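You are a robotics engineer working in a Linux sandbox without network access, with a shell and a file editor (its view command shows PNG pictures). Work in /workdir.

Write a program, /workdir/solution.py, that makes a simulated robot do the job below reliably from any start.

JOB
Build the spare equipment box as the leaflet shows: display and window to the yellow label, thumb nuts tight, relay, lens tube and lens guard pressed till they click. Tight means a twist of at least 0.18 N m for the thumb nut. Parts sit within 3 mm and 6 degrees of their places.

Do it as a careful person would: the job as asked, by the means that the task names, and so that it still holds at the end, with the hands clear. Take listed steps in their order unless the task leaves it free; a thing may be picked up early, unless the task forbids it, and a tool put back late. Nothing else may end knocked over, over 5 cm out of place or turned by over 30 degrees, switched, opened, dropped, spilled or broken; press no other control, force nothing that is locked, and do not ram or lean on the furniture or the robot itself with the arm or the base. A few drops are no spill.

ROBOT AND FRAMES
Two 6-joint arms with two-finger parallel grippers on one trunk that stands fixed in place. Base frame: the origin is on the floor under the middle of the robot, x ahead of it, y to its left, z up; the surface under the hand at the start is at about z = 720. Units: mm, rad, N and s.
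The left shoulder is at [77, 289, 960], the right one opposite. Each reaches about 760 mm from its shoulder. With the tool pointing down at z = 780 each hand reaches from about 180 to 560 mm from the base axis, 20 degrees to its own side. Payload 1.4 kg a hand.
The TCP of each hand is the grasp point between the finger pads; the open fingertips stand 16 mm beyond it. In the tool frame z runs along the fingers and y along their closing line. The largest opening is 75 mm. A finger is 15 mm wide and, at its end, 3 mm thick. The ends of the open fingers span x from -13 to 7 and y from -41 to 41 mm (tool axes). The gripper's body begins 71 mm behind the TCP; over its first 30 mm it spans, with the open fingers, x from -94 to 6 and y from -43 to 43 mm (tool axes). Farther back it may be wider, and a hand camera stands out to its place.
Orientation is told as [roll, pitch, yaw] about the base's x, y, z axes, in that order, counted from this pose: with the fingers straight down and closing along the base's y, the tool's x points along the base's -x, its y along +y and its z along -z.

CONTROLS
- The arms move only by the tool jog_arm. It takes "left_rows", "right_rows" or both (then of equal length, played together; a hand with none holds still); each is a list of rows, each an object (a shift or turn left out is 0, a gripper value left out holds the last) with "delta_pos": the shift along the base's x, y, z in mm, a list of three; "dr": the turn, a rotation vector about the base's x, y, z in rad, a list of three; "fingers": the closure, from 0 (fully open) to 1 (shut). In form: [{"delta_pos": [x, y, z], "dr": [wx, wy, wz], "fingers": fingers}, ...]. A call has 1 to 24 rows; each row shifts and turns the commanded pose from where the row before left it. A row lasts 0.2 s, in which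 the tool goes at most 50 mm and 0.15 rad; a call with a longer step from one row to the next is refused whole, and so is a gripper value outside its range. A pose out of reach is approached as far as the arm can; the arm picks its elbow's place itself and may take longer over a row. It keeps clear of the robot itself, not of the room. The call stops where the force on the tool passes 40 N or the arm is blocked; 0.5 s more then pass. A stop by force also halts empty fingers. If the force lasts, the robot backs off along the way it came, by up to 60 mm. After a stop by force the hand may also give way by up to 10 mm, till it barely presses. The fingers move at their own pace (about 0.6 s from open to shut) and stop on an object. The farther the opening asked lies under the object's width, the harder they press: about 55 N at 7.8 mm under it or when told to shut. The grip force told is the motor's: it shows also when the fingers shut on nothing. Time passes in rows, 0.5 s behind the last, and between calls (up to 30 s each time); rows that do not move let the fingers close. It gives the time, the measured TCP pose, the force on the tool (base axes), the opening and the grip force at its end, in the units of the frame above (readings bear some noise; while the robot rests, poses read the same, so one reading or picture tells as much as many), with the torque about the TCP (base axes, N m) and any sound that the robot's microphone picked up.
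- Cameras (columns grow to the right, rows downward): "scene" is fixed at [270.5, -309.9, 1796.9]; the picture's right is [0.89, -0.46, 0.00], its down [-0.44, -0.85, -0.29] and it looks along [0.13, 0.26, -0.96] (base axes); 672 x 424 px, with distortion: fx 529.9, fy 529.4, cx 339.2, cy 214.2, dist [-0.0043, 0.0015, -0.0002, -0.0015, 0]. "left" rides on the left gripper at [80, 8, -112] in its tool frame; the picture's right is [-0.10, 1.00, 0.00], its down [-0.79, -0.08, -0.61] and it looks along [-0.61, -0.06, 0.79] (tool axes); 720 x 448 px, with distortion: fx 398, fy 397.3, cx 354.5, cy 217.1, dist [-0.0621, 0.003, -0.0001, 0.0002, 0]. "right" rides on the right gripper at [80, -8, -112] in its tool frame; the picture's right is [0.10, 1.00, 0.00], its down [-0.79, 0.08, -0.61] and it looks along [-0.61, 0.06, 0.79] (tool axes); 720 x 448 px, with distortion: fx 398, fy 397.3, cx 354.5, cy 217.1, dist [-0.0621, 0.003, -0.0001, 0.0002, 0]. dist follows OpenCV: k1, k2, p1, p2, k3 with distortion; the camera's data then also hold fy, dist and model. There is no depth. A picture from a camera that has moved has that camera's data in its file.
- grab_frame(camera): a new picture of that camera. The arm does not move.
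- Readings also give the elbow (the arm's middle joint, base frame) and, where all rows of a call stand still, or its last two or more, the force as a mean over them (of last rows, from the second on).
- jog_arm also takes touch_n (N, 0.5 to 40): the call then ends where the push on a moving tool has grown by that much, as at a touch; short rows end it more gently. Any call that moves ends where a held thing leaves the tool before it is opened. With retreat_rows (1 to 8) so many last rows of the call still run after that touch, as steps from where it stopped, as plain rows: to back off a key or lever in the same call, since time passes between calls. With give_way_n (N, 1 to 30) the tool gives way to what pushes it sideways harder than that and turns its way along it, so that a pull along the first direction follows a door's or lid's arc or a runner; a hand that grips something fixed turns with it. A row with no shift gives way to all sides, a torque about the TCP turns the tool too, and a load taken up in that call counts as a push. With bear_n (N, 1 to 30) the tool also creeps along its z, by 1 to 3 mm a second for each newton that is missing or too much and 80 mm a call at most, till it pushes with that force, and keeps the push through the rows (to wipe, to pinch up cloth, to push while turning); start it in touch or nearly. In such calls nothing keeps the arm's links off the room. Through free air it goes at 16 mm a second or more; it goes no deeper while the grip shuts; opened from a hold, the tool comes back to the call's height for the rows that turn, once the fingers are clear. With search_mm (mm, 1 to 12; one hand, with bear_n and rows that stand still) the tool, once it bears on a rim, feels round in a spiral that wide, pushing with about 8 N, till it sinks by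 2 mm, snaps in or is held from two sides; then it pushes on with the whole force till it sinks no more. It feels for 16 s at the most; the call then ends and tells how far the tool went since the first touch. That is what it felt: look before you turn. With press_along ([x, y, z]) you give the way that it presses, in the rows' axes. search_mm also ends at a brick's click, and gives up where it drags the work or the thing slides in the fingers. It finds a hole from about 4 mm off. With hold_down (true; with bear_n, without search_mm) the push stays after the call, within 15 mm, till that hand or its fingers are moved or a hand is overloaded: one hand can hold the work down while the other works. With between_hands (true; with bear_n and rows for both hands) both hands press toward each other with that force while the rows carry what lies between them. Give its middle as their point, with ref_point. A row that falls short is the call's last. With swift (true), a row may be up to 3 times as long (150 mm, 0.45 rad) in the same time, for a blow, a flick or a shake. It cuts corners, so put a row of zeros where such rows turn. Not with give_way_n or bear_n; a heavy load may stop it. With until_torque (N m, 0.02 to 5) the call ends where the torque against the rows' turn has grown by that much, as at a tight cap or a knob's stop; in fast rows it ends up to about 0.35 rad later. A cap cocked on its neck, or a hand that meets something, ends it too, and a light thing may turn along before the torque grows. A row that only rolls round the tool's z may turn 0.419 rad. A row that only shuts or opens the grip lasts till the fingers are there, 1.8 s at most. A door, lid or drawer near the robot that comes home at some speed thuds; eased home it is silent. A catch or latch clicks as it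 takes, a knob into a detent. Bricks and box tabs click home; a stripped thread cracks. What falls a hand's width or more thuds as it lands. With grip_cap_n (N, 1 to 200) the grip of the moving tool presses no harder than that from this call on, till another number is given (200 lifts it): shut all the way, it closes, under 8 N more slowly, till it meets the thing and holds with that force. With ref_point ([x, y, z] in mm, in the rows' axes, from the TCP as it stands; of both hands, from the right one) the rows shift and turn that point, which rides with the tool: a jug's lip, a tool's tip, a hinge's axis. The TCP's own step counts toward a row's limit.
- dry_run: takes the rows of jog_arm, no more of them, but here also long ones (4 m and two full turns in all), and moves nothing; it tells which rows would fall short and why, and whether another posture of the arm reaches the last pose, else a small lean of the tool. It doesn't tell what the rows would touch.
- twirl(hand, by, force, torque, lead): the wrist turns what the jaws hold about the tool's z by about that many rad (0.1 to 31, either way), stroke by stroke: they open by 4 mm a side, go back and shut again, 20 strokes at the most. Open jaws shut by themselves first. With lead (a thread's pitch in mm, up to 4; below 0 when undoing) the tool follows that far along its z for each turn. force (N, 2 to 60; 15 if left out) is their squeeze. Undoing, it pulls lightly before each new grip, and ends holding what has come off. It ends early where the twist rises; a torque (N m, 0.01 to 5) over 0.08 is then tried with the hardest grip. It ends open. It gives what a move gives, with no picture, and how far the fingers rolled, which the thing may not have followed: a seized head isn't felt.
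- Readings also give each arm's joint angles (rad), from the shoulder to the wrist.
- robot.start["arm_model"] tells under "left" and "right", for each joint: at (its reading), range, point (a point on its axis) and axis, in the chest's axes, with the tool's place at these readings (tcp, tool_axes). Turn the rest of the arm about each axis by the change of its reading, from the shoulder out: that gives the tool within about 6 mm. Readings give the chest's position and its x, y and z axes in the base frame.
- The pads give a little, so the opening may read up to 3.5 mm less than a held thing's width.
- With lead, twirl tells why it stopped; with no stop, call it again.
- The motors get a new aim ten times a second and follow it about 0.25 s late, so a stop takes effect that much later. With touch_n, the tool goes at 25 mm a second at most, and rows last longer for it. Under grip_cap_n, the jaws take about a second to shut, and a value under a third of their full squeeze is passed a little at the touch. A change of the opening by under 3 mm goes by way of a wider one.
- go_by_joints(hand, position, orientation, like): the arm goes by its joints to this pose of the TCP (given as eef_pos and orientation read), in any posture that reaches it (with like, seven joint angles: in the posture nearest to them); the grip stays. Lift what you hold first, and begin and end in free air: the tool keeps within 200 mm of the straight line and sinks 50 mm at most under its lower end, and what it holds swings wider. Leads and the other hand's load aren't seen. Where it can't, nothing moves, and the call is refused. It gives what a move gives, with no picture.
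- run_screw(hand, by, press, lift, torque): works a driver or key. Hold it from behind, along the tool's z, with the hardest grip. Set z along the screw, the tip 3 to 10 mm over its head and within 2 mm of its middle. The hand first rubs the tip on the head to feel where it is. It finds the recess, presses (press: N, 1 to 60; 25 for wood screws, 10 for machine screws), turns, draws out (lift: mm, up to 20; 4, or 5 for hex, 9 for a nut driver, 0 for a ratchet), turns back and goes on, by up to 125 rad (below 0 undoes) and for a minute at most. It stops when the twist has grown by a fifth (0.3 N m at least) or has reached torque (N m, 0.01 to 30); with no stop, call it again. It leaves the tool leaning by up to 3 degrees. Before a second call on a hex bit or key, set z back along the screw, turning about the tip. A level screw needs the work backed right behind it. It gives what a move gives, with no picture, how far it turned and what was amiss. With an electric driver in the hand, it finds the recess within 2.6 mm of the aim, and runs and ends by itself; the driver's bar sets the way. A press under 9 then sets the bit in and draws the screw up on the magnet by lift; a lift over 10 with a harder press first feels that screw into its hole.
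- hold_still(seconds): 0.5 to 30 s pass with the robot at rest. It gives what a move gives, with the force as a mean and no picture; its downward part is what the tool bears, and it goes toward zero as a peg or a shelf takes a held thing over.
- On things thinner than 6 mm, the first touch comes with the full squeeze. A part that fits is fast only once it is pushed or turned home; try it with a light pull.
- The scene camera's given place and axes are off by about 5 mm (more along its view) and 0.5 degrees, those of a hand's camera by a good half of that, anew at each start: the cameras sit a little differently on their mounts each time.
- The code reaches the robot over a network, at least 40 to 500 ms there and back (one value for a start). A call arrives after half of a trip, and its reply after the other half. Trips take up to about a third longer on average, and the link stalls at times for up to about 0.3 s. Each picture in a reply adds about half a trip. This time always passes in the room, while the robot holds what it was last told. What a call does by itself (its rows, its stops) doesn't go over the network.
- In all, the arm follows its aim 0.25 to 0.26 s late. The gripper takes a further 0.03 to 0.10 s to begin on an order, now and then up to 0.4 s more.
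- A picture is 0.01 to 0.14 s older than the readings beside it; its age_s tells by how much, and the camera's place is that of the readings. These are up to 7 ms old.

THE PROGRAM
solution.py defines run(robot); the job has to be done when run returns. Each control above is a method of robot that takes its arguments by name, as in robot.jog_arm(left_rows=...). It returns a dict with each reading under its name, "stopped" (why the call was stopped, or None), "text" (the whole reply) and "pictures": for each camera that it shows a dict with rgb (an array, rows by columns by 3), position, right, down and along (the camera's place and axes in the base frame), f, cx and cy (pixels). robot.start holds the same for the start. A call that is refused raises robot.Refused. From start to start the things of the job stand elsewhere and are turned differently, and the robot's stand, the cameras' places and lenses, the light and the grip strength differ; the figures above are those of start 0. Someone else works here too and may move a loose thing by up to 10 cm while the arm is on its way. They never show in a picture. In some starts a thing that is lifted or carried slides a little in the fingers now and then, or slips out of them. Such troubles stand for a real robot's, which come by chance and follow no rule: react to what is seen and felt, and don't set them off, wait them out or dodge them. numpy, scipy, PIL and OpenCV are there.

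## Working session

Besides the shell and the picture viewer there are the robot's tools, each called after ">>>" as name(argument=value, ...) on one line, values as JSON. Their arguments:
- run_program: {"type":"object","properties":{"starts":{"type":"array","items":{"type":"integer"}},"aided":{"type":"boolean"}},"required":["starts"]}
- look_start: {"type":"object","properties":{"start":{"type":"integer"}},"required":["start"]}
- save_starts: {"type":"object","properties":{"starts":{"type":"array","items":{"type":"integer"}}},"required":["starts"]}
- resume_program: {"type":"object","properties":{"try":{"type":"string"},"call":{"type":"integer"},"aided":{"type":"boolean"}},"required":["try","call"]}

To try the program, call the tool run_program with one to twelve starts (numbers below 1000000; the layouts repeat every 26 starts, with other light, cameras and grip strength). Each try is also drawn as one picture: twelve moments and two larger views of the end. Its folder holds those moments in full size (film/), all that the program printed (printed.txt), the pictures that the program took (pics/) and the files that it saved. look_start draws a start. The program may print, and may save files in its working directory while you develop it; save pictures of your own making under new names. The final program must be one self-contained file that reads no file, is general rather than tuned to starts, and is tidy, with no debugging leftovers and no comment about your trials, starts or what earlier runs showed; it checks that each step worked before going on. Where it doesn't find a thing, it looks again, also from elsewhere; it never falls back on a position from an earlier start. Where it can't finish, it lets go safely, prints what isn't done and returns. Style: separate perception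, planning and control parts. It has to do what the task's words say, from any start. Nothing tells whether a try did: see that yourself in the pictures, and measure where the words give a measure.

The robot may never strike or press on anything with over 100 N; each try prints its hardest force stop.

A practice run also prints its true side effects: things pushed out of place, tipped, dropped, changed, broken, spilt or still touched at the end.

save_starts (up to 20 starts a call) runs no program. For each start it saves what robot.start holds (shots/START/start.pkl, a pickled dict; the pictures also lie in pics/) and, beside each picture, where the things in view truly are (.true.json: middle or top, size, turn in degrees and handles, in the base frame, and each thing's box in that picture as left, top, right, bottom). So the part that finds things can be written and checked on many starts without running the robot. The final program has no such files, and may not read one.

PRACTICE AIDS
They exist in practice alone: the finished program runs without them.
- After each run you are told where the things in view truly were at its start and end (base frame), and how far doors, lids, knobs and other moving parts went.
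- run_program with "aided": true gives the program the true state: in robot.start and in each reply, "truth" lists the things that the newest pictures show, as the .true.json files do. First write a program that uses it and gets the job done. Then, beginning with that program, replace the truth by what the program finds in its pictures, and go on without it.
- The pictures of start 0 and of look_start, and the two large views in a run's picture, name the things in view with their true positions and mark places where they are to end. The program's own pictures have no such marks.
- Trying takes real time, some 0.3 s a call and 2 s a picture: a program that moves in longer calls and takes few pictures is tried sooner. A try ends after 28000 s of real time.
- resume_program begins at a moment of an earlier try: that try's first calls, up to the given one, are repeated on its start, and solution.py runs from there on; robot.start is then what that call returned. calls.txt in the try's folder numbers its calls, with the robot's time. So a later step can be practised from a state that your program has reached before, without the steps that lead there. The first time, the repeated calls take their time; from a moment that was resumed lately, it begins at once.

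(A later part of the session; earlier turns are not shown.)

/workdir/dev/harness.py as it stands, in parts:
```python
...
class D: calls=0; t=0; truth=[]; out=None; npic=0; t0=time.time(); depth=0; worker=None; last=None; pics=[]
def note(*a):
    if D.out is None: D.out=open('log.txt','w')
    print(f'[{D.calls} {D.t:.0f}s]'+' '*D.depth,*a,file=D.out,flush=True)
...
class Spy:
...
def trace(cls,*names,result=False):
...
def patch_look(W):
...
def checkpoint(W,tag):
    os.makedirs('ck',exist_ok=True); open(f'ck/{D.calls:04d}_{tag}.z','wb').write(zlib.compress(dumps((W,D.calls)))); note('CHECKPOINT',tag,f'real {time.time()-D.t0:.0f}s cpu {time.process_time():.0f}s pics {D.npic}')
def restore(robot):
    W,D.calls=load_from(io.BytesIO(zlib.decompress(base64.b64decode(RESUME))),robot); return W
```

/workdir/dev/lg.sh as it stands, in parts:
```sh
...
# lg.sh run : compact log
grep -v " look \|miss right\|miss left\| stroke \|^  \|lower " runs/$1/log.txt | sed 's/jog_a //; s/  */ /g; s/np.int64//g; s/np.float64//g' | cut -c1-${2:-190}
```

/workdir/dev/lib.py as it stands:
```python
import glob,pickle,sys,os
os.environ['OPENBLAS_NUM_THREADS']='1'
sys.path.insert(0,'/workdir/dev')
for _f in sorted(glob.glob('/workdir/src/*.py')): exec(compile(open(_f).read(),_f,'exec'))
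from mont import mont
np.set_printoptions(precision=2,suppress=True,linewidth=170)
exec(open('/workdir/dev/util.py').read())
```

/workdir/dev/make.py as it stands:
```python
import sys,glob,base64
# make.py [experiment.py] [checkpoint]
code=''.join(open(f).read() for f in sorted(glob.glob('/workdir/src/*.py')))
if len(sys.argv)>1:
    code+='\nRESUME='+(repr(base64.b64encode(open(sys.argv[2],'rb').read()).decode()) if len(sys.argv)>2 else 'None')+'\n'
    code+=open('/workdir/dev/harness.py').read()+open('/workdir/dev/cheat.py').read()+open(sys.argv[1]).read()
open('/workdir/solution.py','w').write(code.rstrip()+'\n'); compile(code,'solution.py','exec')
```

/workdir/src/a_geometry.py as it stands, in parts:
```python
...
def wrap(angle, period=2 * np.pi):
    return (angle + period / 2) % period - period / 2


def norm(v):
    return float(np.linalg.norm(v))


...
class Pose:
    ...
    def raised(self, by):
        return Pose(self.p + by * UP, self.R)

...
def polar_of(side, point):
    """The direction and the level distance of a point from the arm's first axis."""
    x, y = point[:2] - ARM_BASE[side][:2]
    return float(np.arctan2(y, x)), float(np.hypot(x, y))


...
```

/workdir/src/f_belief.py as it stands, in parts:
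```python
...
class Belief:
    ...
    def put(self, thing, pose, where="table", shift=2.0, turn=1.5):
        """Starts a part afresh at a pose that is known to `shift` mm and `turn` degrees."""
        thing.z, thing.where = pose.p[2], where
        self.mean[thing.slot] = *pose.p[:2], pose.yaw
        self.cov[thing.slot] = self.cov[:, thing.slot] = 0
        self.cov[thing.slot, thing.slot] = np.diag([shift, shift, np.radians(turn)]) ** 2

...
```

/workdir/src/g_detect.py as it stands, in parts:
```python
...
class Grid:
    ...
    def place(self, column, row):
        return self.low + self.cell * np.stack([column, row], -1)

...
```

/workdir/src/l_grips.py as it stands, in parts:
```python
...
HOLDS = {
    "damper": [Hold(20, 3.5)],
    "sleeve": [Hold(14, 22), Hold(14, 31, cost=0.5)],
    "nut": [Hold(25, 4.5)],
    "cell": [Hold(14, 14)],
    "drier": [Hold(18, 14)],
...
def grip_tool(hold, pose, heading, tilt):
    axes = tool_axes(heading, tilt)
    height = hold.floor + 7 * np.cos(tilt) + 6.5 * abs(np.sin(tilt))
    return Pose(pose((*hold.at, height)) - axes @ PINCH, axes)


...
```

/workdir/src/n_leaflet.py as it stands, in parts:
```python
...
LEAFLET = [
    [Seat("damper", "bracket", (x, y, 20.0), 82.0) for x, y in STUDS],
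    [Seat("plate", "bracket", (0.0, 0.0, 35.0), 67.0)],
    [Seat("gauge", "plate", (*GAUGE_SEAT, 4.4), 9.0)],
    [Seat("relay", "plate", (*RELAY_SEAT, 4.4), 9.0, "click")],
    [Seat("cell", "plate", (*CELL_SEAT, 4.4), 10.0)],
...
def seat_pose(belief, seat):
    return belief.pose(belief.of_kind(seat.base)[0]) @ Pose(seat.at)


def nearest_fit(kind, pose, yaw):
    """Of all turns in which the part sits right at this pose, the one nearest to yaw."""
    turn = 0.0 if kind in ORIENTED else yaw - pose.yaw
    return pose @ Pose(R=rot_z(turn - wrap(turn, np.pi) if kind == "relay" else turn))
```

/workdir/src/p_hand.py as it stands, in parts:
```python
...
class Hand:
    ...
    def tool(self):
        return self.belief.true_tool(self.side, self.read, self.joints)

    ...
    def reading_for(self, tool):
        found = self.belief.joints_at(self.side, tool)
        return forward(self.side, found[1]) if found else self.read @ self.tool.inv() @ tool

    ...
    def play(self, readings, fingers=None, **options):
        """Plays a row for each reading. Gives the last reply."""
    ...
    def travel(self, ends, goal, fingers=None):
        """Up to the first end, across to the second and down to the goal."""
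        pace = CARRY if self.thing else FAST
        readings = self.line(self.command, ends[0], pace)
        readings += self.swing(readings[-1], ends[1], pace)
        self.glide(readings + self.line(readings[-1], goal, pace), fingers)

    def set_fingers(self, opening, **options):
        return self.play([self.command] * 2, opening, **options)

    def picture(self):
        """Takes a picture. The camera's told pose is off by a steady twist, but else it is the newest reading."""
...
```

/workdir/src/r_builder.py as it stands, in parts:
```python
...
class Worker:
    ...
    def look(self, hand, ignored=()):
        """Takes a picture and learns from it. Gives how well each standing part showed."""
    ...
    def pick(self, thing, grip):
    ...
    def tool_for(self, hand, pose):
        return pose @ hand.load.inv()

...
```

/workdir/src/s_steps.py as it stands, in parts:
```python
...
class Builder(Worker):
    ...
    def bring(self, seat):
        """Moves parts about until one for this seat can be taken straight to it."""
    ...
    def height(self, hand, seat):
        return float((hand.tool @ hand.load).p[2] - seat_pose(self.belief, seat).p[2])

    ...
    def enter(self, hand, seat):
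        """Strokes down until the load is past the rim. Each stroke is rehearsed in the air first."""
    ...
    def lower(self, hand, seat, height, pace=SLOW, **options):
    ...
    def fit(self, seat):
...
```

```bash
cd /workdir && awk '/NUT in/,0' runs/028_start28/log.txt | sed 's/jog_a //; s/  */ /g; s/np.int64//g; s/np.float64//g' | cut -c1-420 | grep -v "~ r 2 \[0. 0. 0.\]"; grep -B3 "NUT in" runs/028_start28/log.txt | cut -c1-200
```

```text
[583 1144s] NUT in [318.0, -68.0, 822.0] [815.0, 830.0] -159.0 0 {'size': [26.0, 26.0, 15.0]} tool [318. -67.7 834.4] j6 0.01
[584 1180s] ~ twirl r 0 {'by': (6.0), 'force': (20), 'torque': (0.24), 'lead': (0.8)} at [314.2, -56.9, 838.9] F [-2.8, -1.3, -0.3] M [-0.05, -0.09, -0.04] op 25.1 the arm has no room for the strokes fingers rolled: 1.798 | strokes: 5 | stopped: the arm has no room for the strokes
[584 1180s] ['t: 1180.0', 'right_eef_pos: [314.2, -56.9, 838.9]', 'right_orientation: [0.05, 0.096, -1.424]', 'right_ft_force: [-2.8, -1.3, -0.3]', 'right_moment: [-0.05, -0.09, -0.04]', 'right_opening: 25.1', 'right_grip_force: 16.9', 'right_joint angles: [0.623, 0.293, 0.0, 2.101, 0.658, 1.508, 2.053]', 'right_elbow: [137.7, -242.9, 1212.5]', 'fingers rolled: 1.798', 'strokes: 5', 'stopped: the arm has no room for 
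[585 1180s] NUT twirl6 [318.0, -68.0, 822.0] [815.0, 830.0] 100.0 0 tool [319.6 -70.6 828.6] j6 2.05
[586 1182s] ~ r 3 [ 0.5 -0.4 25.2] at [316.6, -57.1, 863.8] F [0.0, 0.8, -2.1] M [0.0, -0.01, 0.02] op 34.8 
[587 1188s] ~ r 24 [-0.1 1.2 -1.2] at [314.3, -55.2, 863.4] F [-1.6, -1.2, -1.3] M [0.04, -0.01, -0.01] op 34.8 
[588 1194s] ~ r 24 [-1.7 3.7 0.7] at [312.3, -51.7, 863.5] F [-0.5, -1.6, -0.3] M [-0.02, -0.03, -0.01] op 34.8 
[589 1195s] ~ r 3 [-0.1 0.2 0.1] at [312.2, -51.2, 863.8] F [0.3, -0.5, -0.5] M [0.05, 0.0, -0.03] op 34.8 
[590 1199s] ~ r 16 [-2.4 2.2 2.3] at [310.2, -49.6, 866.8] F [-2.5, -2.3, -1.0] M [0.03, -0.02, -0.08] op 34.8 
[591 1201s] ~ r 3 [ 0.1 0.3 -25.4] at [309.1, -49.7, 841.3] F [-0.8, 0.7, 1.2] M [0.02, 0.01, 0.02] op 34.8 
[593 1209s] ~ r 24 [ 4.8 -5.3 -0.1] {'until_torque': (0.25)} at [313.8, -53.9, 842.4] F [3.5, 1.5, 2.3] M [-0.03, -0.01, 0.09] op 24.1 
[594 1209s] NUT own0 [318.0, -68.0, 822.0] [814.0, 829.0] -81.0 0 tool [318.2 -67.3 833.7] j6 1.47
[596 1217s] ~ r 24 [-4. 5.7 -0.5] at [310.0, -49.3, 840.0] F [-2.3, -2.9, 0.6] M [0.07, -0.02, -0.03] op 34.2 
[598 1224s] ~ r 24 [ 4. -5.7 0.1] {'until_torque': (0.25)} at [313.0, -53.7, 841.4] F [2.1, 2.4, 2.0] M [0.17, -0.11, 0.04] op 24.3 
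[599 1224s] NUT own1 [318.0, -68.0, 821.0] [814.0, 829.0] 97.0 0 tool [317.8 -67. 832.8] j6 1.48
[601 1231s] ~ r 24 [-4. 5.7 -0.5] at [310.5, -48.3, 839.5] F [1.7, 1.4, 0.0] M [-0.03, -0.01, -0.07] op 34.2 
[603 1239s] ~ r 24 [ 4. -5.7 0.1] {'until_torque': (0.25)} at [313.4, -53.6, 840.5] F [2.5, 0.5, 1.8] M [0.24, -0.09, 0.09] op 24.1 
[604 1239s] NUT own2 [318.0, -68.0, 821.0] [813.0, 828.0] -85.0 0 tool [318.1 -67.1 832.1] j6 1.48
[606 1247s] ~ r 24 [-4. 5.7 -0.5] at [310.5, -49.4, 840.0] F [3.1, 4.5, -1.0] M [-0.01, 0.08, -0.01] op 34.5 
[608 1254s] ~ r 24 [ 4. -5.7 0.1] {'until_torque': (0.25)} at [312.3, -52.7, 840.4] F [3.4, 1.6, 1.8] M [0.05, 0.18, 0.04] op 24.5 
[609 1254s] NUT own3 [318.0, -68.0, 820.0] [813.0, 828.0] 93.0 0 tool [316.8 -66.3 831.7] j6 1.49
[611 1262s] ~ r 24 [-4. 5.7 -0.5] at [309.7, -47.4, 839.2] F [2.2, 1.9, 0.1] M [0.0, 0.09, -0.04] op 33.8 
[613 1269s] ~ r 24 [ 4. -5.7 0.1] {'until_torque': (0.25)} at [314.3, -54.3, 840.1] F [0.5, -0.7, 4.2] M [0.15, -0.15, 0.11] op 24.7 
[614 1269s] NUT own4 [318.0, -68.0, 820.0] [812.0, 827.0] -89.0 0 tool [318.8 -67.7 831.5] j6 1.47
[616 1277s] ~ r 24 [-4. 5.7 -0.5] at [310.1, -47.7, 839.0] F [-1.3, -1.6, 0.0] M [0.04, 0.02, -0.03] op 33.5 
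[618 1284s] ~ r 24 [ 4. -5.7 0.1] {'until_torque': (0.25)} at [313.3, -53.3, 839.8] F [3.1, 0.5, 2.2] M [0.25, -0.04, 0.09] op 24.6 
[619 1284s] NUT own5 [318.0, -68.0, 819.0] [812.0, 827.0] 88.0 0 tool [317.9 -67. 831.1] j6 1.48
[621 1292s] ~ r 24 [-4. 5.7 -0.5] at [310.4, -49.3, 838.0] F [1.5, 2.6, -0.9] M [-0.02, 0.01, -0.05] op 33.4 
[623 1299s] ~ r 24 [ 4. -5.7 0.1] {'until_torque': (0.25)} at [313.0, -53.3, 839.3] F [1.6, 0.2, 3.5] M [0.05, -0.31, 0.08] op 24.8 
[624 1299s] NUT own6 [318.0, -68.0, 819.0] [811.0, 826.0] -94.0 0 tool [317.7 -66.6 830.7] j6 1.48
[626 1307s] ~ r 24 [-4. 5.7 -0.5] at [311.4, -49.1, 837.5] F [2.7, 3.4, -0.9] M [0.01, 0.02, -0.05] op 33.9 
[628 1314s] ~ r 24 [ 4. -5.7 0.1] {'until_torque': (0.25)} at [313.2, -53.7, 839.0] F [5.0, 5.5, 0.1] M [-0.3, 0.57, 0.08] op 24.7 
[629 1314s] NUT own7 [318.0, -68.0, 818.0] [810.0, 826.0] 83.0 0 tool [317.8 -67.5 830.1] j6 1.49
[631 1322s] ~ r 24 [-4. 5.7 -0.5] at [309.8, -48.5, 837.4] F [3.2, 3.0, -0.7] M [0.0, 0.06, 0.02] op 33.7 
[633 1329s] ~ r 24 [ 4. -5.7 0.1] {'until_torque': (0.25)} at [312.8, -53.3, 838.2] F [1.9, 0.4, 1.9] M [0.23, 0.01, 0.07] op 24.4 
[634 1329s] NUT own8 [318.0, -68.0, 818.0] [810.0, 825.0] -100.0 0 tool [317.6 -66.6 829.6] j6 1.48
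[636 1337s] ~ r 24 [-4. 5.7 -0.5] at [310.1, -49.3, 837.3] F [-0.6, -1.6, -0.3] M [-0.01, -0.03, -0.05] op 33.7 
[638 1344s] ~ r 24 [ 4. -5.7 0.1] {'until_torque': (0.25)} at [312.9, -53.3, 838.0] F [-1.2, -2.1, 1.4] M [0.29, -0.19, 0.08] op 24.2 
[639 1344s] NUT own9 [318.0, -68.0, 817.0] [809.0, 825.0] 76.0 0 tool [317.7 -66.6 829.8] j6 1.48
[641 1352s] ~ r 24 [-4. 5.7 -0.5] at [310.5, -48.4, 836.5] F [1.7, 2.3, -0.6] M [-0.02, 0.02, -0.05] op 34.4 
[642 1354s] ~ r 3 [ 0.2 0.4 29.3] at [309.8, -48.2, 865.3] F [3.3, 2.1, -1.0] M [0.04, 0.03, 0.07] op 34.4 
[643 1354s] NUT end [318.0, -68.0, 817.0] [809.0, 824.0] 77.0 0 tool [317.6 -66.4 858.5] j6 -1.43
[581 1141s] lower right Seat(nut (-58.0, 40.0, 88.5)) -2
[582 1144s]    ~ jog_a r 4 [-0.   0.1 -7.5]  at [313.0, -51.8, 838.7] F [3.0, 2.8, 13.9] M [-0.27, 0.19, 0.03] op 23.0  
[582 1144s]  -> 5.33
[583 1144s] NUT in [318.0, -68.0, 822.0] [815.0, 830.0] -159.0 0 {'size': [26.0, 26.0, 15.0]} tool [318.  -67.7 834.4] j6 0.01
```

```bash
cd /workdir
cat > dev/e3.py <<'E'
trace(Worker,'pick','put_down','park','seek'); trace(Builder,'enter','fit'); trace(Builder,'bring','miss','lower',result=True); patch_look(Worker)
def nut_truth(W,hand,tag):
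    hand.picture(); p=hand.tool.p
    t=min([t for t in D.truth if t['name']=='thumb nut'],key=lambda t:norm(np.array(t['centre'][:2])-p[:2]))
    note('NUT',tag,t['centre'],t['foot_top_z'],t['yaw'],t['tilt'],'tool',p,'j6',round(np.degrees(hand.joints[5]),1),'M',D.last[hand.side+'_moment'][2],[l for l in D.last['text'].split('\n') if 'heard' in l or 'stopped' in l])
def start_nut(W,seat):
    move=W.bring(seat); hand=W.pick(move.thing,move.pick)
    pose = nearest_fit(seat.kind, move.pose, (move.place.tool @ hand.load).yaw)
    W.travel(hand, W.tool_for(hand, pose.raised(seat.entry + 22))); W.look(hand); W.enter(hand,seat)
    W.lower(hand,seat,4); return hand
def run(robot):
    robot=Spy(robot)
    try:
        W=restore(robot); B=W.belief; seats=LEAFLET[9]; hold=HOLDS['nut'][0]
        def probe(hand,at,top,tag):
            hand.set_fingers(0); nut_truth(W,hand,tag)
            for a in np.arange(0.05,0.9,0.05):
                o=hand.play([hand.reading_for(at(-a,0))]*3); nut_truth(W,hand,f'{tag} {np.degrees(a):.0f}')
                if o[hand.side+'_moment'][2]>top or 'crack' in o['text']: break
            hand.play([hand.reading_for(at(-a+0.15,0))]); hand.set_fingers(35); nut_truth(W,hand,'open')
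        ats=[]
        for n,seat in enumerate(seats):
            hand=start_nut(W,seat); th=hand.thing; hand.thing=None; pose=seat_pose(B,seat); B.put(th,pose.raised(6),'built')
            bearing=polar_of(hand.side,pose.p)[0]
            def at(turn,z,seat=seat,bearing=bearing): return grip_tool(hold,seat_pose(B,seat).raised(z+0.5),bearing+turn,0)
            def turn(): return wrap(np.arctan2(-hand.tool.R[1,0],-hand.tool.R[0,0])-bearing)
            z=6.0; total=0; ats.append((hand,at))
            for k in range(18):
                a=turn(); o=hand.play([hand.reading_for(at(b,z-1.5)) for b in np.linspace(a,-1.6,int((a+1.6)/0.14)+2)[1:]],until_torque=(0.15,0.25,0.3,0.3)[n])
                total+=a-turn(); z=max(6-total/6.28,0); th.z=pose.p[2]+z
                if o['stopped'] or k%4==0 or z<0.8: nut_truth(W,hand,f'own{k} {total/6.28:.2f}')
                a=turn(); hand.set_fingers(35)
                if o['stopped']: break
                hand.play([hand.reading_for(at(b,z)) for b in np.linspace(a,1.6,24)])
                if k%4==0: W.look(hand)
                hand.set_fingers(0)
            hand.play([hand.reading_for(at(b,0)) for b in np.linspace(a,0,14)]); probe(hand,at,(0.8,0.45,0.45,0.45)[n],'probe')
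            hand.move(hand.tool.raised(30)); W.look(hand); checkpoint(W,f'nut{n}')
        for hand,at in ats[:2]:
            W.travel(hand,at(0,30)); W.look(hand); hand.move(at(0,0)); probe(hand,at,0.45,'again'); hand.move(hand.tool.raised(30))
        checkpoint(W,'nuts')
        W.fit(LEAFLET[10][0])
    except Exception: note(traceback.format_exc()); print('failed')
E
python dev/make.py dev/e3.py runs/027_start28/ck/0566_15hood.z
```

```text
(no output)
```

>>> resume_program(try="027_start28", call=566, aided=true)

```text
start 28: the program ran to its end; ended at 1658 s after 230 calls; force stops 0; side effects: none; picture: runs/029_start28/film.png
truly, at the start (base frame, mm): stud bracket middle [597.0, -18.0, 771.0], turned -145.0 degrees; damper middle [323.0, 281.0, 727.0], turned 72.0 degrees; spacer sleeve middle [446.0, 238.0, 743.0], turned -166.0 degrees; damper middle [332.0, 14.0, 727.0], turned 136.0 degrees; spacer sleeve middle [483.0, 117.0, 743.0], turned -41.0 degrees; damper middle [372.0, 285.0, 727.0], turned 72.0 degrees; spacer sleeve middle [452.0, 4.0, 743.0], turned -157.0 degrees; damper middle [326.0, -100.0, 727.0], turned 75.0 degrees; spacer sleeve middle [646.0, 136.0, 743.0], turned 175.0 degrees; carrier plate middle [596.0, 250.0, 727.0], turned -94.0 degrees; spare gauge middle [596.0, -362.0, 741.0], turned -98.0 degrees; backup cell middle [537.0, 113.0, 737.0], turned 34.0 degrees; drier cartridge middle [404.0, 46.0, 737.0], turned 73.0 degrees; hood middle [572.0, -215.0, 755.0], turned -174.0 degrees; thumb nut middle [410.0, -9.0, 727.0], turned 175.0 degrees; thumb nut middle [435.0, -159.0, 727.0], turned -21.0 degrees
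truly, at the end (base frame, mm): stud bracket middle [310.0, 2.0, 771.0], turned 131.0 degrees; spacer sleeve middle [378.0, -15.0, 783.0], turned 155.0 degrees; spacer sleeve middle [302.0, 72.0, 783.0], turned 148.0 degrees; spare gauge middle [329.0, 19.0, 781.0], turned 131.0 degrees; hood middle [311.0, 2.0, 794.0], turned 131.0 degrees; thumb nut middle [318.0, -68.0, 816.0], turned 158.0 degrees; thumb nut middle [241.0, 20.0, 816.0], turned -24.0 degrees; thumb nut middle [377.0, -110.0, 727.0], turned 103.0 degrees; thumb nut middle [523.0, -412.0, 727.0], turned 16.0 degrees; lens tube middle [329.0, 19.0, 808.0], turned -50.0 degrees; lens guard middle [440.0, 188.0, 727.0], turned 86.0 degrees; drive roller middle [461.0, 469.0, 740.0], turned 180.0 degrees; brick sensor middle [429.0, 630.0, 741.0], turned -90.0 degrees; lock pin middle [430.0, 700.0, 743.0], turned -90.0 degrees; steel roller middle [528.0, 475.0, 740.0], turned 180.0 degrees; lock pin middle [430.0, 745.0, 743.0], turned -90.0 degrees
failed
```

```bash
cd /workdir && grep "NUT\|Trouble\|Error" runs/029_start28/log.txt | sed 's/  */ /g; s/\[3[0-9.]*, [-0-9.]*, 8[0-9.]*\]//' | cut -c1-200;  tail -22 runs/029_start28/log.txt | sed 's/  */ /g' | cut -c1-220 | grep -v "^ File\|^ [a-z~^]"
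```

```text
[584 1147s] NUT own0 0.25  [815.0, 830.0] 109.0 0 tool [318. -67. 835.8] j6 85.0 M 0.05 []
[602 1212s] NUT own4 2.28  [813.0, 828.0] 108.0 0 tool [318. -67.4 833.8] j6 84.9 M 0.09 []
[620 1280s] NUT own8 4.31  [811.0, 826.0] 109.0 0 tool [318.5 -67.3 832.2] j6 84.5 M 0.05 []
[630 1315s] NUT own10 5.33  [810.0, 825.0] 109.0 0 tool [318.2 -67. 831.1] j6 84.3 M 0.09 []
[635 1332s] NUT own11 5.84  [809.0, 824.0] -71.0 0 tool [318.1 -67.3 830.3] j6 85.0 M 0.06 []
[640 1348s] NUT own12 6.13  [809.0, 824.0] -176.0 0 tool [318. -67.5 829.9] j6 14.7 M 0.01 ['stopped in row 15 (right hand): the torque grew by the amount asked; the commanded pose is now the measured
[644 1355s] NUT probe  [809.0, 824.0] -175.0 0 tool [318.8 -66.4 829.8] j6 0.7 M -0.06 []
[646 1357s] NUT probe 3  [809.0, 824.0] -176.0 0 tool [319.6 -67. 829.6] j6 1.3 M 0.15 []
[648 1359s] NUT probe 6  [809.0, 824.0] -179.0 0 tool [319.5 -67. 829.5] j6 3.8 M 0.18 []
[650 1362s] NUT probe 9  [809.0, 824.0] 179.0 0 tool [319.8 -67.1 829.3] j6 6.2 M 0.23 []
[652 1364s] NUT probe 11  [809.0, 824.0] 176.0 0 tool [319.8 -67.4 829.5] j6 8.5 M 0.25 []
[654 1366s] NUT probe 14  [809.0, 824.0] 173.0 0 tool [319.7 -67.4 829.5] j6 11.3 M 0.22 []
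[656 1368s] NUT probe 17  [809.0, 824.0] 171.0 0 tool [319.5 -67.7 829.6] j6 13.3 M 0.28 []
[658 1370s] NUT probe 20  [809.0, 824.0] 168.0 0 tool [320. -67.7 829.9] j6 16.0 M 0.27 []
[660 1372s] NUT probe 23  [809.0, 824.0] 167.0 0 tool [319.9 -67.7 829.7] j6 18.2 M 0.34 []
[662 1374s] NUT probe 26  [809.0, 824.0] 166.0 0 tool [319.7 -67.8 829.7] j6 21.1 M 0.3 []
[664 1376s] NUT probe 29  [809.0, 824.0] 165.0 0 tool [319.6 -68. 829.3] j6 23.8 M 0.27 []
[666 1378s] NUT probe 32  [809.0, 824.0] 165.0 0 tool [319.5 -67.6 829.6] j6 26.8 M 0.22 []
[668 1380s] NUT probe 34  [809.0, 824.0] 165.0 0 tool [320. -67.6 829.7] j6 29.5 M 0.12 []
[670 1382s] NUT probe 37  [809.0, 824.0] 165.0 0 tool [319.9 -67.6 829.5] j6 31.8 M 0.21 []
[672 1384s] NUT probe 40  [809.0, 824.0] 164.0 0 tool [320.4 -67.6 829.5] j6 33.1 M 0.36 []
[674 1386s] NUT probe 43  [809.0, 824.0] 161.0 0 tool [320.2 -67.9 829.8] j6 35.6 M 0.55 []
[676 1388s] NUT probe 46  [809.0, 824.0] 158.0 0 tool [320.2 -68.1 829.8] j6 38.2 M 0.39 []
[678 1391s] NUT probe 49  [809.0, 824.0] 156.0 0 tool [320.1 -68.3 829.6] j6 40.7 M 0.43 []
[681 1394s] NUT open  [809.0, 824.0] 158.0 0 tool [320.1 -67.5 830. ] j6 36.1 M 0.02 []
[705 1436s] NUT own0 0.25 [242.0, 20.0, 822.0] [815.0, 830.0] -72.0 0 tool [243.1 20.3 835. ] j6 85.4 M 0.06 []
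[723 1494s] NUT own4 2.28 [242.0, 20.0, 820.0] [813.0, 828.0] -83.0 0 tool [242. 20.8 830.9] j6 85.3 M 0.08 []
[741 1553s] NUT own8 4.31 [241.0, 20.0, 818.0] [811.0, 826.0] -98.0 0 tool [242.1 20.6 829.3] j6 85.5 M 0.05 []
[751 1583s] NUT own10 5.33 [241.0, 19.0, 817.0] [810.0, 825.0] -98.0 0 tool [242.3 20.7 828.1] j6 85.3 M 0.08 []
[756 1598s] NUT own11 5.84 [241.0, 20.0, 817.0] [809.0, 824.0] 82.0 0 tool [242.2 20.4 827.5] j6 85.4 M 0.09 []
[761 1612s] NUT own12 6.10 [241.0, 20.0, 816.0] [809.0, 824.0] -8.0 0 tool [241.3 19.3 826.3] j6 2.6 M -0.1 ['stopped in row 13 (right hand): the torque grew by the amount asked; the commanded pose is
[765 1619s] NUT probe [241.0, 19.0, 816.0] [809.0, 824.0] -8.0 0 tool [241.2 20.8 829.8] j6 0.9 M -0.02 []
[767 1621s] NUT probe 3 [241.0, 19.0, 816.0] [809.0, 824.0] -8.0 0 tool [242.9 19.9 829.9] j6 1.7 M 0.14 []
[769 1623s] NUT probe 6 [241.0, 19.0, 816.0] [809.0, 824.0] -10.0 0 tool [242.7 19.7 830. ] j6 3.8 M 0.23 []
[771 1625s] NUT probe 9 [241.0, 20.0, 816.0] [809.0, 824.0] -12.0 0 tool [242.7 19.8 829.8] j6 6.2 M 0.33 []
[773 1627s] NUT probe 11 [241.0, 20.0, 816.0] [809.0, 824.0] -15.0 0 tool [242.8 19.9 830. ] j6 8.7 M 0.34 []
[775 1629s] NUT probe 14 [241.0, 20.0, 816.0] [809.0, 824.0] -17.0 0 tool [243. 19.7 830.1] j6 11.1 M 0.37 []
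[777 1631s] NUT probe 17 [241.0, 20.0, 816.0] [809.0, 824.0] -20.0 0 tool [243. 20. 830.1] j6 13.4 M 0.39 []
[779 1633s] NUT probe 20 [241.0, 20.0, 816.0] [809.0, 824.0] -22.0 0 tool [243.1 19.8 830.1] j6 15.8 M 0.41 []
[781 1635s] NUT probe 23 [241.0, 20.0, 816.0] [809.0, 824.0] -24.0 0 tool [243. 19.9 830.1] j6 18.0 M 0.46 []
[784 1638s] NUT open [241.0, 20.0, 816.0] [809.0, 824.0] -24.0 0 tool [243. 20.2 829.9] j6 13.6 M -0.05 []
 W.travel(hand, W.tool_for(hand, pose.raised(seat.entry + 22))); W.look(hand); W.enter(hand,seat)
<run_path>.Missing: the nut is not where it was
```

```bash
cd /workdir && grep -B16 "Traceback" runs/029_start28/log.txt | sed 's/  */ /g' | cut -c1-260 | grep -v look
```

```text
[785 1640s] ~ jog_a r 3 [ 0.4 -0.3 30.4] at [230.7, 38.9, 864.6] F [0.0, 1.1, -1.2] M [0.05, -0.01, -0.02] op 35.1 
[786 1640s] CHECKPOINT nut1 real 1492s cpu 15s pics 65
[786 1640s] bring Seat(nut (-58.0, -40.0, 88.5))
[786 1640s] -> M(nut#18 G(right w25 t0 h29 o45 c0.0 at[ 364. -134. 740.] ) -> P([378.9 -15.2 808.5] y131) h42)
[786 1640s] pick nut#18 G(right w25 t0 h29 o45 c0.0 at[ 364. -134. 740.] )
[787 1645s] ~ jog_a r 11 [ 130.9 -159.6 -76.7] at [361.4, -119.4, 789.1] F [-0.6, -0.7, 1.9] M [-0.01, 0.06, 0.02] op 45.1 
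[789 1648s] ~ jog_a r 3 [ -1.4 -1.1 -30.7] at [361.1, -119.9, 758.5] F [-2.2, -1.6, 0.8] M [-0.02, -0.02, 0.02] op 45.1 
[791 1650s] ~ jog_a r 2 [ 0.1 -1.5 -13.8] at [361.7, -122.6, 745.5] F [-0.8, 0.0, 1.0] M [0.01, 0.02, 0.0] op 45.1 
[793 1652s] ~ jog_a r 2 [0. 0. 0.] at [362.2, -122.1, 745.4] F [-1.5, -0.3, -0.1] M [0.04, 0.0, 0.02] op 24.2 
[795 1654s] ~ jog_a r 2 [ 0.7 0. 20.1] at [363.2, -122.1, 763.5] F [0.0, 1.0, -1.8] M [-0.02, -0.05, 0.0] op 24.2 
[796 1657s] ~ jog_a r 11 [ 9.8 121.9 106.4] at [378.0, -16.0, 864.9] F [4.6, 4.6, -0.6] M [-0.01, 0.05, 0.02] op 0.1 stopped in row 11 (right hand): the held thing left the tool; the commanded pose is now the measured one stopped in row 11 (right hand): the he
[796 1657s] Traceback (most recent call last):
```

```bash
cd /workdir && cat dev/util.py dev/survey0.py; ls dev/cache | head -40; cat dev/t13.py | head -20
```

```text
NAMES={'stud bracket':'bracket','damper':'damper','spacer sleeve':'sleeve','carrier plate':'plate','spare gauge':'gauge','backup cell':'cell','drier cartridge':'drier','hood':'hood','thumb nut':'nut','relay':'relay','lens tube':'tube','lens guard':'guard'}
def nominal_mount(side):
    s=1 if side=='left' else -1
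    right=np.array([-0.10*s,1,0]); along=np.array([-0.61,-0.06*s,0.79]); down=np.array([-0.79,-0.08*s,-0.61])
    return Pose(MOUNTS[side].p,Rotation.from_matrix(np.array([right,down,along]).T).as_matrix())
def truth_of(L):
    T={}
    for l in L:
        for t in l['truth'] or []: T[(t['name'],tuple(t['centre']))]=t
    return [(NAMES[t['name']],upright(t['centre'][0],t['centre'][1],t['foot_top_z'][0],np.radians(t['yaw']))) for t in T.values()]
def pic_of(l):
    P=Picture(l['pic'],l['cam'],l['opening'])
    if l['cam']!='scene': mask_gripper(P,nominal_mount(l['cam']))
    return P
def draw(P,placed,z=1,blockers=(),gain=1.3,col=(0,0,255),im=None):
    if im is None:
        im=cv2.resize(cv2.convertScaleAbs(P.rgb[...,::-1].copy(),alpha=gain),None,fx=z,fy=z,interpolation=cv2.INTER_CUBIC)
    if placed:
      e=expected_edges(P,placed,blockers,spacing=3 if z>1 else 4)
      for u in e.pixels: cv2.circle(im,(int(((u[0]+.5)*z-.5)*16),int(((u[1]+.5)*z-.5)*16)),10 if z<3 else 16,col,-1,cv2.LINE_AA,4)
    return im
def true_pose(P,truth,verbose=False):
    placed=[(SHAPES[n],p) for n,p in truth if n in SHAPES]
    f=fit_edges(P,placed,P.pose.p,freedom_of(8,3.0))
    P.pose=f.move.inv()@P.pose
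    f=fit_edges(P,placed,P.on_level(P.centre-[0,100],720),freedom_of(5,1.5))
    P.pose=f.move.inv()@P.pose
    return f
def plane(P,T,o,a,b,ra,rb,s=4,gain=1.5,grid=10):
    A,B=np.meshgrid(np.arange(*ra,1/s),np.arange(*rb,1/s))
    X=T(np.array(o)+A[...,None]*np.array(a)+B[...,None]*np.array(b))
    im=cv2.convertScaleAbs(P.colours(P.project(X))[...,::-1].copy(),alpha=gain); ov=im.copy()
    for x in range(ra[0],ra[1],grid): cv2.line(ov,(int((x-ra[0])*s),0),(int((x-ra[0])*s),2000),(0,0,255) if x%50==0 else (0,255,255),1)
    for x in range(rb[0],rb[1],grid): cv2.line(ov,(0,int((x-rb[0])*s)),(2000,int((x-rb[0])*s)),(0,0,255) if x%50==0 else (0,255,255),1)
    im=cv2.addWeighted(im,0.6,ov,0.4,0)
    for x in range(ra[0],ra[1],2*grid): cv2.putText(im,str(x),(int((x-ra[0])*s),12),0,0.4,(255,0,255),1)
    for x in range(rb[0],rb[1],grid): cv2.putText(im,str(x),(0,int((x-rb[0])*s)),0,0.4,(255,0,255),1)
    return im
ex,ey,ez=np.eye(3)
def survey_log(s):
    f=sorted(glob.glob(f'/workdir/runs/01[012]_start{s}/log.pkl'))[-1]; st,L=pickle.load(open(f,'rb')); T=[]
    for l in L:
        for t in l['truth']:
            if t['name'] in NAMES and not any(k[0]==NAMES[t['name']] and norm(k[1].p[:2]-t['centre'][:2])<3 for k in T):
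                T.append((NAMES[t['name']],upright(t['centre'][0],t['centre'][1],t['foot_top_z'][0],np.radians(t['yaw']))))
    return st,L,T
def survey_pics(s):
    st,L,T=survey_log(s); Ps=[]; tw={}
    for side in SIDES:
        pairs=[(told_camera(l['pic']),tool_of(side,l['o'])@MOUNTS[side]) for l in L[1:] if l['cam']==side]
        tw[side]=np.median([[*(c.p-t.p),*vector_of(c.R@t.R.T)] for t,c in pairs],0)
    for l in L[1:]:
        side=l['cam']; t=told_camera(l['pic'])
        P=Picture(side,l['pic'],t.moved(tw[side],t.p)@MOUNTS[side].inv(),joints_of(side,l['o']),l['opening']); P.camera=side; mask_gripper(P,MOUNTS[side]); Ps.append(P)
    return st,MOUNTS,Ps,T,L[0]['pic']
def true_pics(s):
    st,told,Ps,T,S=survey_pics(s); poses,mean=pickle.load(open(f'/workdir/dev/cache/true{s}.pkl','rb'))
    for P,(p,R) in zip(Ps,poses): P.pose=Pose(p,R)
    return st,told,Ps,T,S
def crop(P,X,r,out=64):
    u=P.project(X); h=r*P.focal[0]/P.pose.inv()(X)[2]
    g=np.stack(np.meshgrid(np.linspace(-h,h,out),np.linspace(-h,h,out)),-1)+u
    return P.colours(g).astype(np.uint8)[...,::-1].copy()
def set_tables(Ps):
    for side in SIDES:
        c=table_colour([P for P in Ps if P.camera==side])
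        for P in Ps:
            if P.camera==side: P.table=c
def load_looks(run):
    out=[]; f=open(f'/workdir/runs/{run}/looks.pkl','rb')
    while True:
        u=pickle.Unpickler(f); u.persistent_load=lambda n: None if n=='robot' else SHAPES[n[6:]] if n.startswith('shape:') else globals()[n]
        try: out.append(u.load())
        except EOFError: return out
def look_pic(l):
    P=Picture.__new__(Picture); P.side,P.opening,P.joints=l['side'],l['opening'],l['joints']; P.rgb=cv2.imdecode(l['rgb'],1)
    P.focal,P.centre,P.dist=l['lens']; P.read,P.pose,P.tool,P.maps,P.table=l['read'],l['pose'],l['tool'],None,l['table']
    P.free=np.ones(P.rgb.shape[:2],np.uint8); mask_gripper(P,l['mount']); return P
def load_ck(path):
    import zlib,io
    u=pickle.Unpickler(io.BytesIO(zlib.decompress(open(path,'rb').read()))); u.persistent_load=lambda n: None if n=='robot' else SHAPES[n[6:]] if n.startswith('shape:') else globals()[n]
    return u.load()[0]
import pickle
LOG=[]
VIEWS=[(0.95,230,980,0,0),(0.15,230,980,0,0),(-0.65,230,980,0,0),(-0.45,380,950,0.25,0),(-0.35,520,900,0.55,0),(0.1,520,900,0.55,0),(0.1,380,950,0.25,0),
 (0.15,420,910,0.0,1.3),(0.6,380,950,0.25,0),(0.55,520,900,0.55,0),(0.6,420,910,0.0,-1.3),(0.9,330,930,0.3,0.6)]
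PARK=(-0.9,250,980)
class A:
    def __init__(s,r,side): s.r=r; s.side=side; s.o=r.start; s.q=joints_of(side,s.o); s.c=tool_of(side,s.o)
    def go(s,T,fingers=None):
        q1=inverse(s.side,T); assert q1 is not None
        for n in range(1,200):
            P=[s.c]+[forward(s.side,s.q+(q1-s.q)*(1-np.cos(np.pi*k/n))/2) for k in range(1,n+1)]
            rows=[{'delta_pos':list(b.p-a.p),'dr':list(vector_of(b.R@a.R.T))} for a,b in zip(P,P[1:])]
            if all(norm(r['delta_pos'])<45 and norm(r['dr'])<0.14 for r in rows): break
        if fingers is not None: rows[0]['fingers']=fingers
        for i in range(0,n,24): s.o=s.r.jog_arm(**{s.side+'_rows':rows[i:i+24]})
        s.q=q1; s.c=T
        if s.o['stopped'] or 'out of reach' in s.o['text']: print(s.o['text'][-300:])
    def look(s,cam=None):
        cam=cam or s.side; o=s.r.grab_frame(camera=cam)
        LOG.append(dict(cam=cam,pic=o['pictures'][cam],truth=o.get('truth'),opening=s.o[s.side+'_opening'],cmd=(s.c.p,s.c.R),o={k:v for k,v in s.o.items() if k not in('pictures','truth')}))
def run(robot):
    arms=[A(robot,s) for s in SIDES]
    for a in arms: a.go(polar_tool(a.side,*PARK),1)
    arms[0].look('scene')
    for a in arms:
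        for v in VIEWS: a.go(polar_tool(a.side,*v)); a.look()
        a.go(polar_tool(a.side,*PARK))
    pickle.dump((dict(robot.start),LOG),open('log.pkl','wb'))
cam26.pkl
cam27.pkl
cam28.pkl
cam29.pkl
cam30.pkl
cam31.pkl
cam32.pkl
cam33.pkl
cam34.pkl
cam35.pkl
cam36.pkl
cam37.pkl
cam38.pkl
cam39.pkl
cam40.pkl
cam41.pkl
cam42.pkl
cam43.pkl
cam44.pkl
cam45.pkl
cam46.pkl
cam47.pkl
cam48.pkl
cam49.pkl
cam50.pkl
cam51.pkl
k3.npy
true26.pkl
true27.pkl
true28.pkl
true29.pkl
true30.pkl
true31.pkl
true32.pkl
true33.pkl
true34.pkl
true35.pkl
true36.pkl
true37.pkl
true38.pkl
exec(open('/workdir/dev/lib.py').read())
W=load_ck(glob.glob(f'runs/015_start34/ck/*survey.z')[0]); B=W.belief; cov0=B.cov.copy(); mean0=B.mean.copy(); last=load_looks('015_start34')[-2]
u=pickle.Unpickler(open('runs/017_start34/exp.pkl','rb')); u.persistent_load=lambda n: globals()[n]
for l in u.load():
        P=look_pic(l); B.mean=last['mean'].copy(); B.mean[:48]=mean0[:48]; B.cov=np.eye(len(cov0))*1e-10
        for t,(k,w,p) in zip(B.things,last['things']): t.where=w; t.z=p.p[2]; B.cov[t.slot,t.slot]=np.diag([.3,.3,.003])**2
        B.errors(P.camera)[2]=0
        d=np.arange(48)[B.hands[P.camera]][12:18]; B.cov[d,d]=np.radians([.3,.7,2,1,.3,.3])**2
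        sc=B.observe(P); n=sum(v[1] for v in sc.values()); e=np.degrees(B.errors(P.camera)[2])
        print('%-12s'%l['tag'],'q',np.degrees(P.joints).round(),'pitch',round(np.degrees(P.joints[1:4].sum())),'drift',e.round(2),'sum %.2f s %.2f n %d'%(e[1:4].sum(),sum(v[0]*v[1] for v in sc.values())/max(n,1),n))
```

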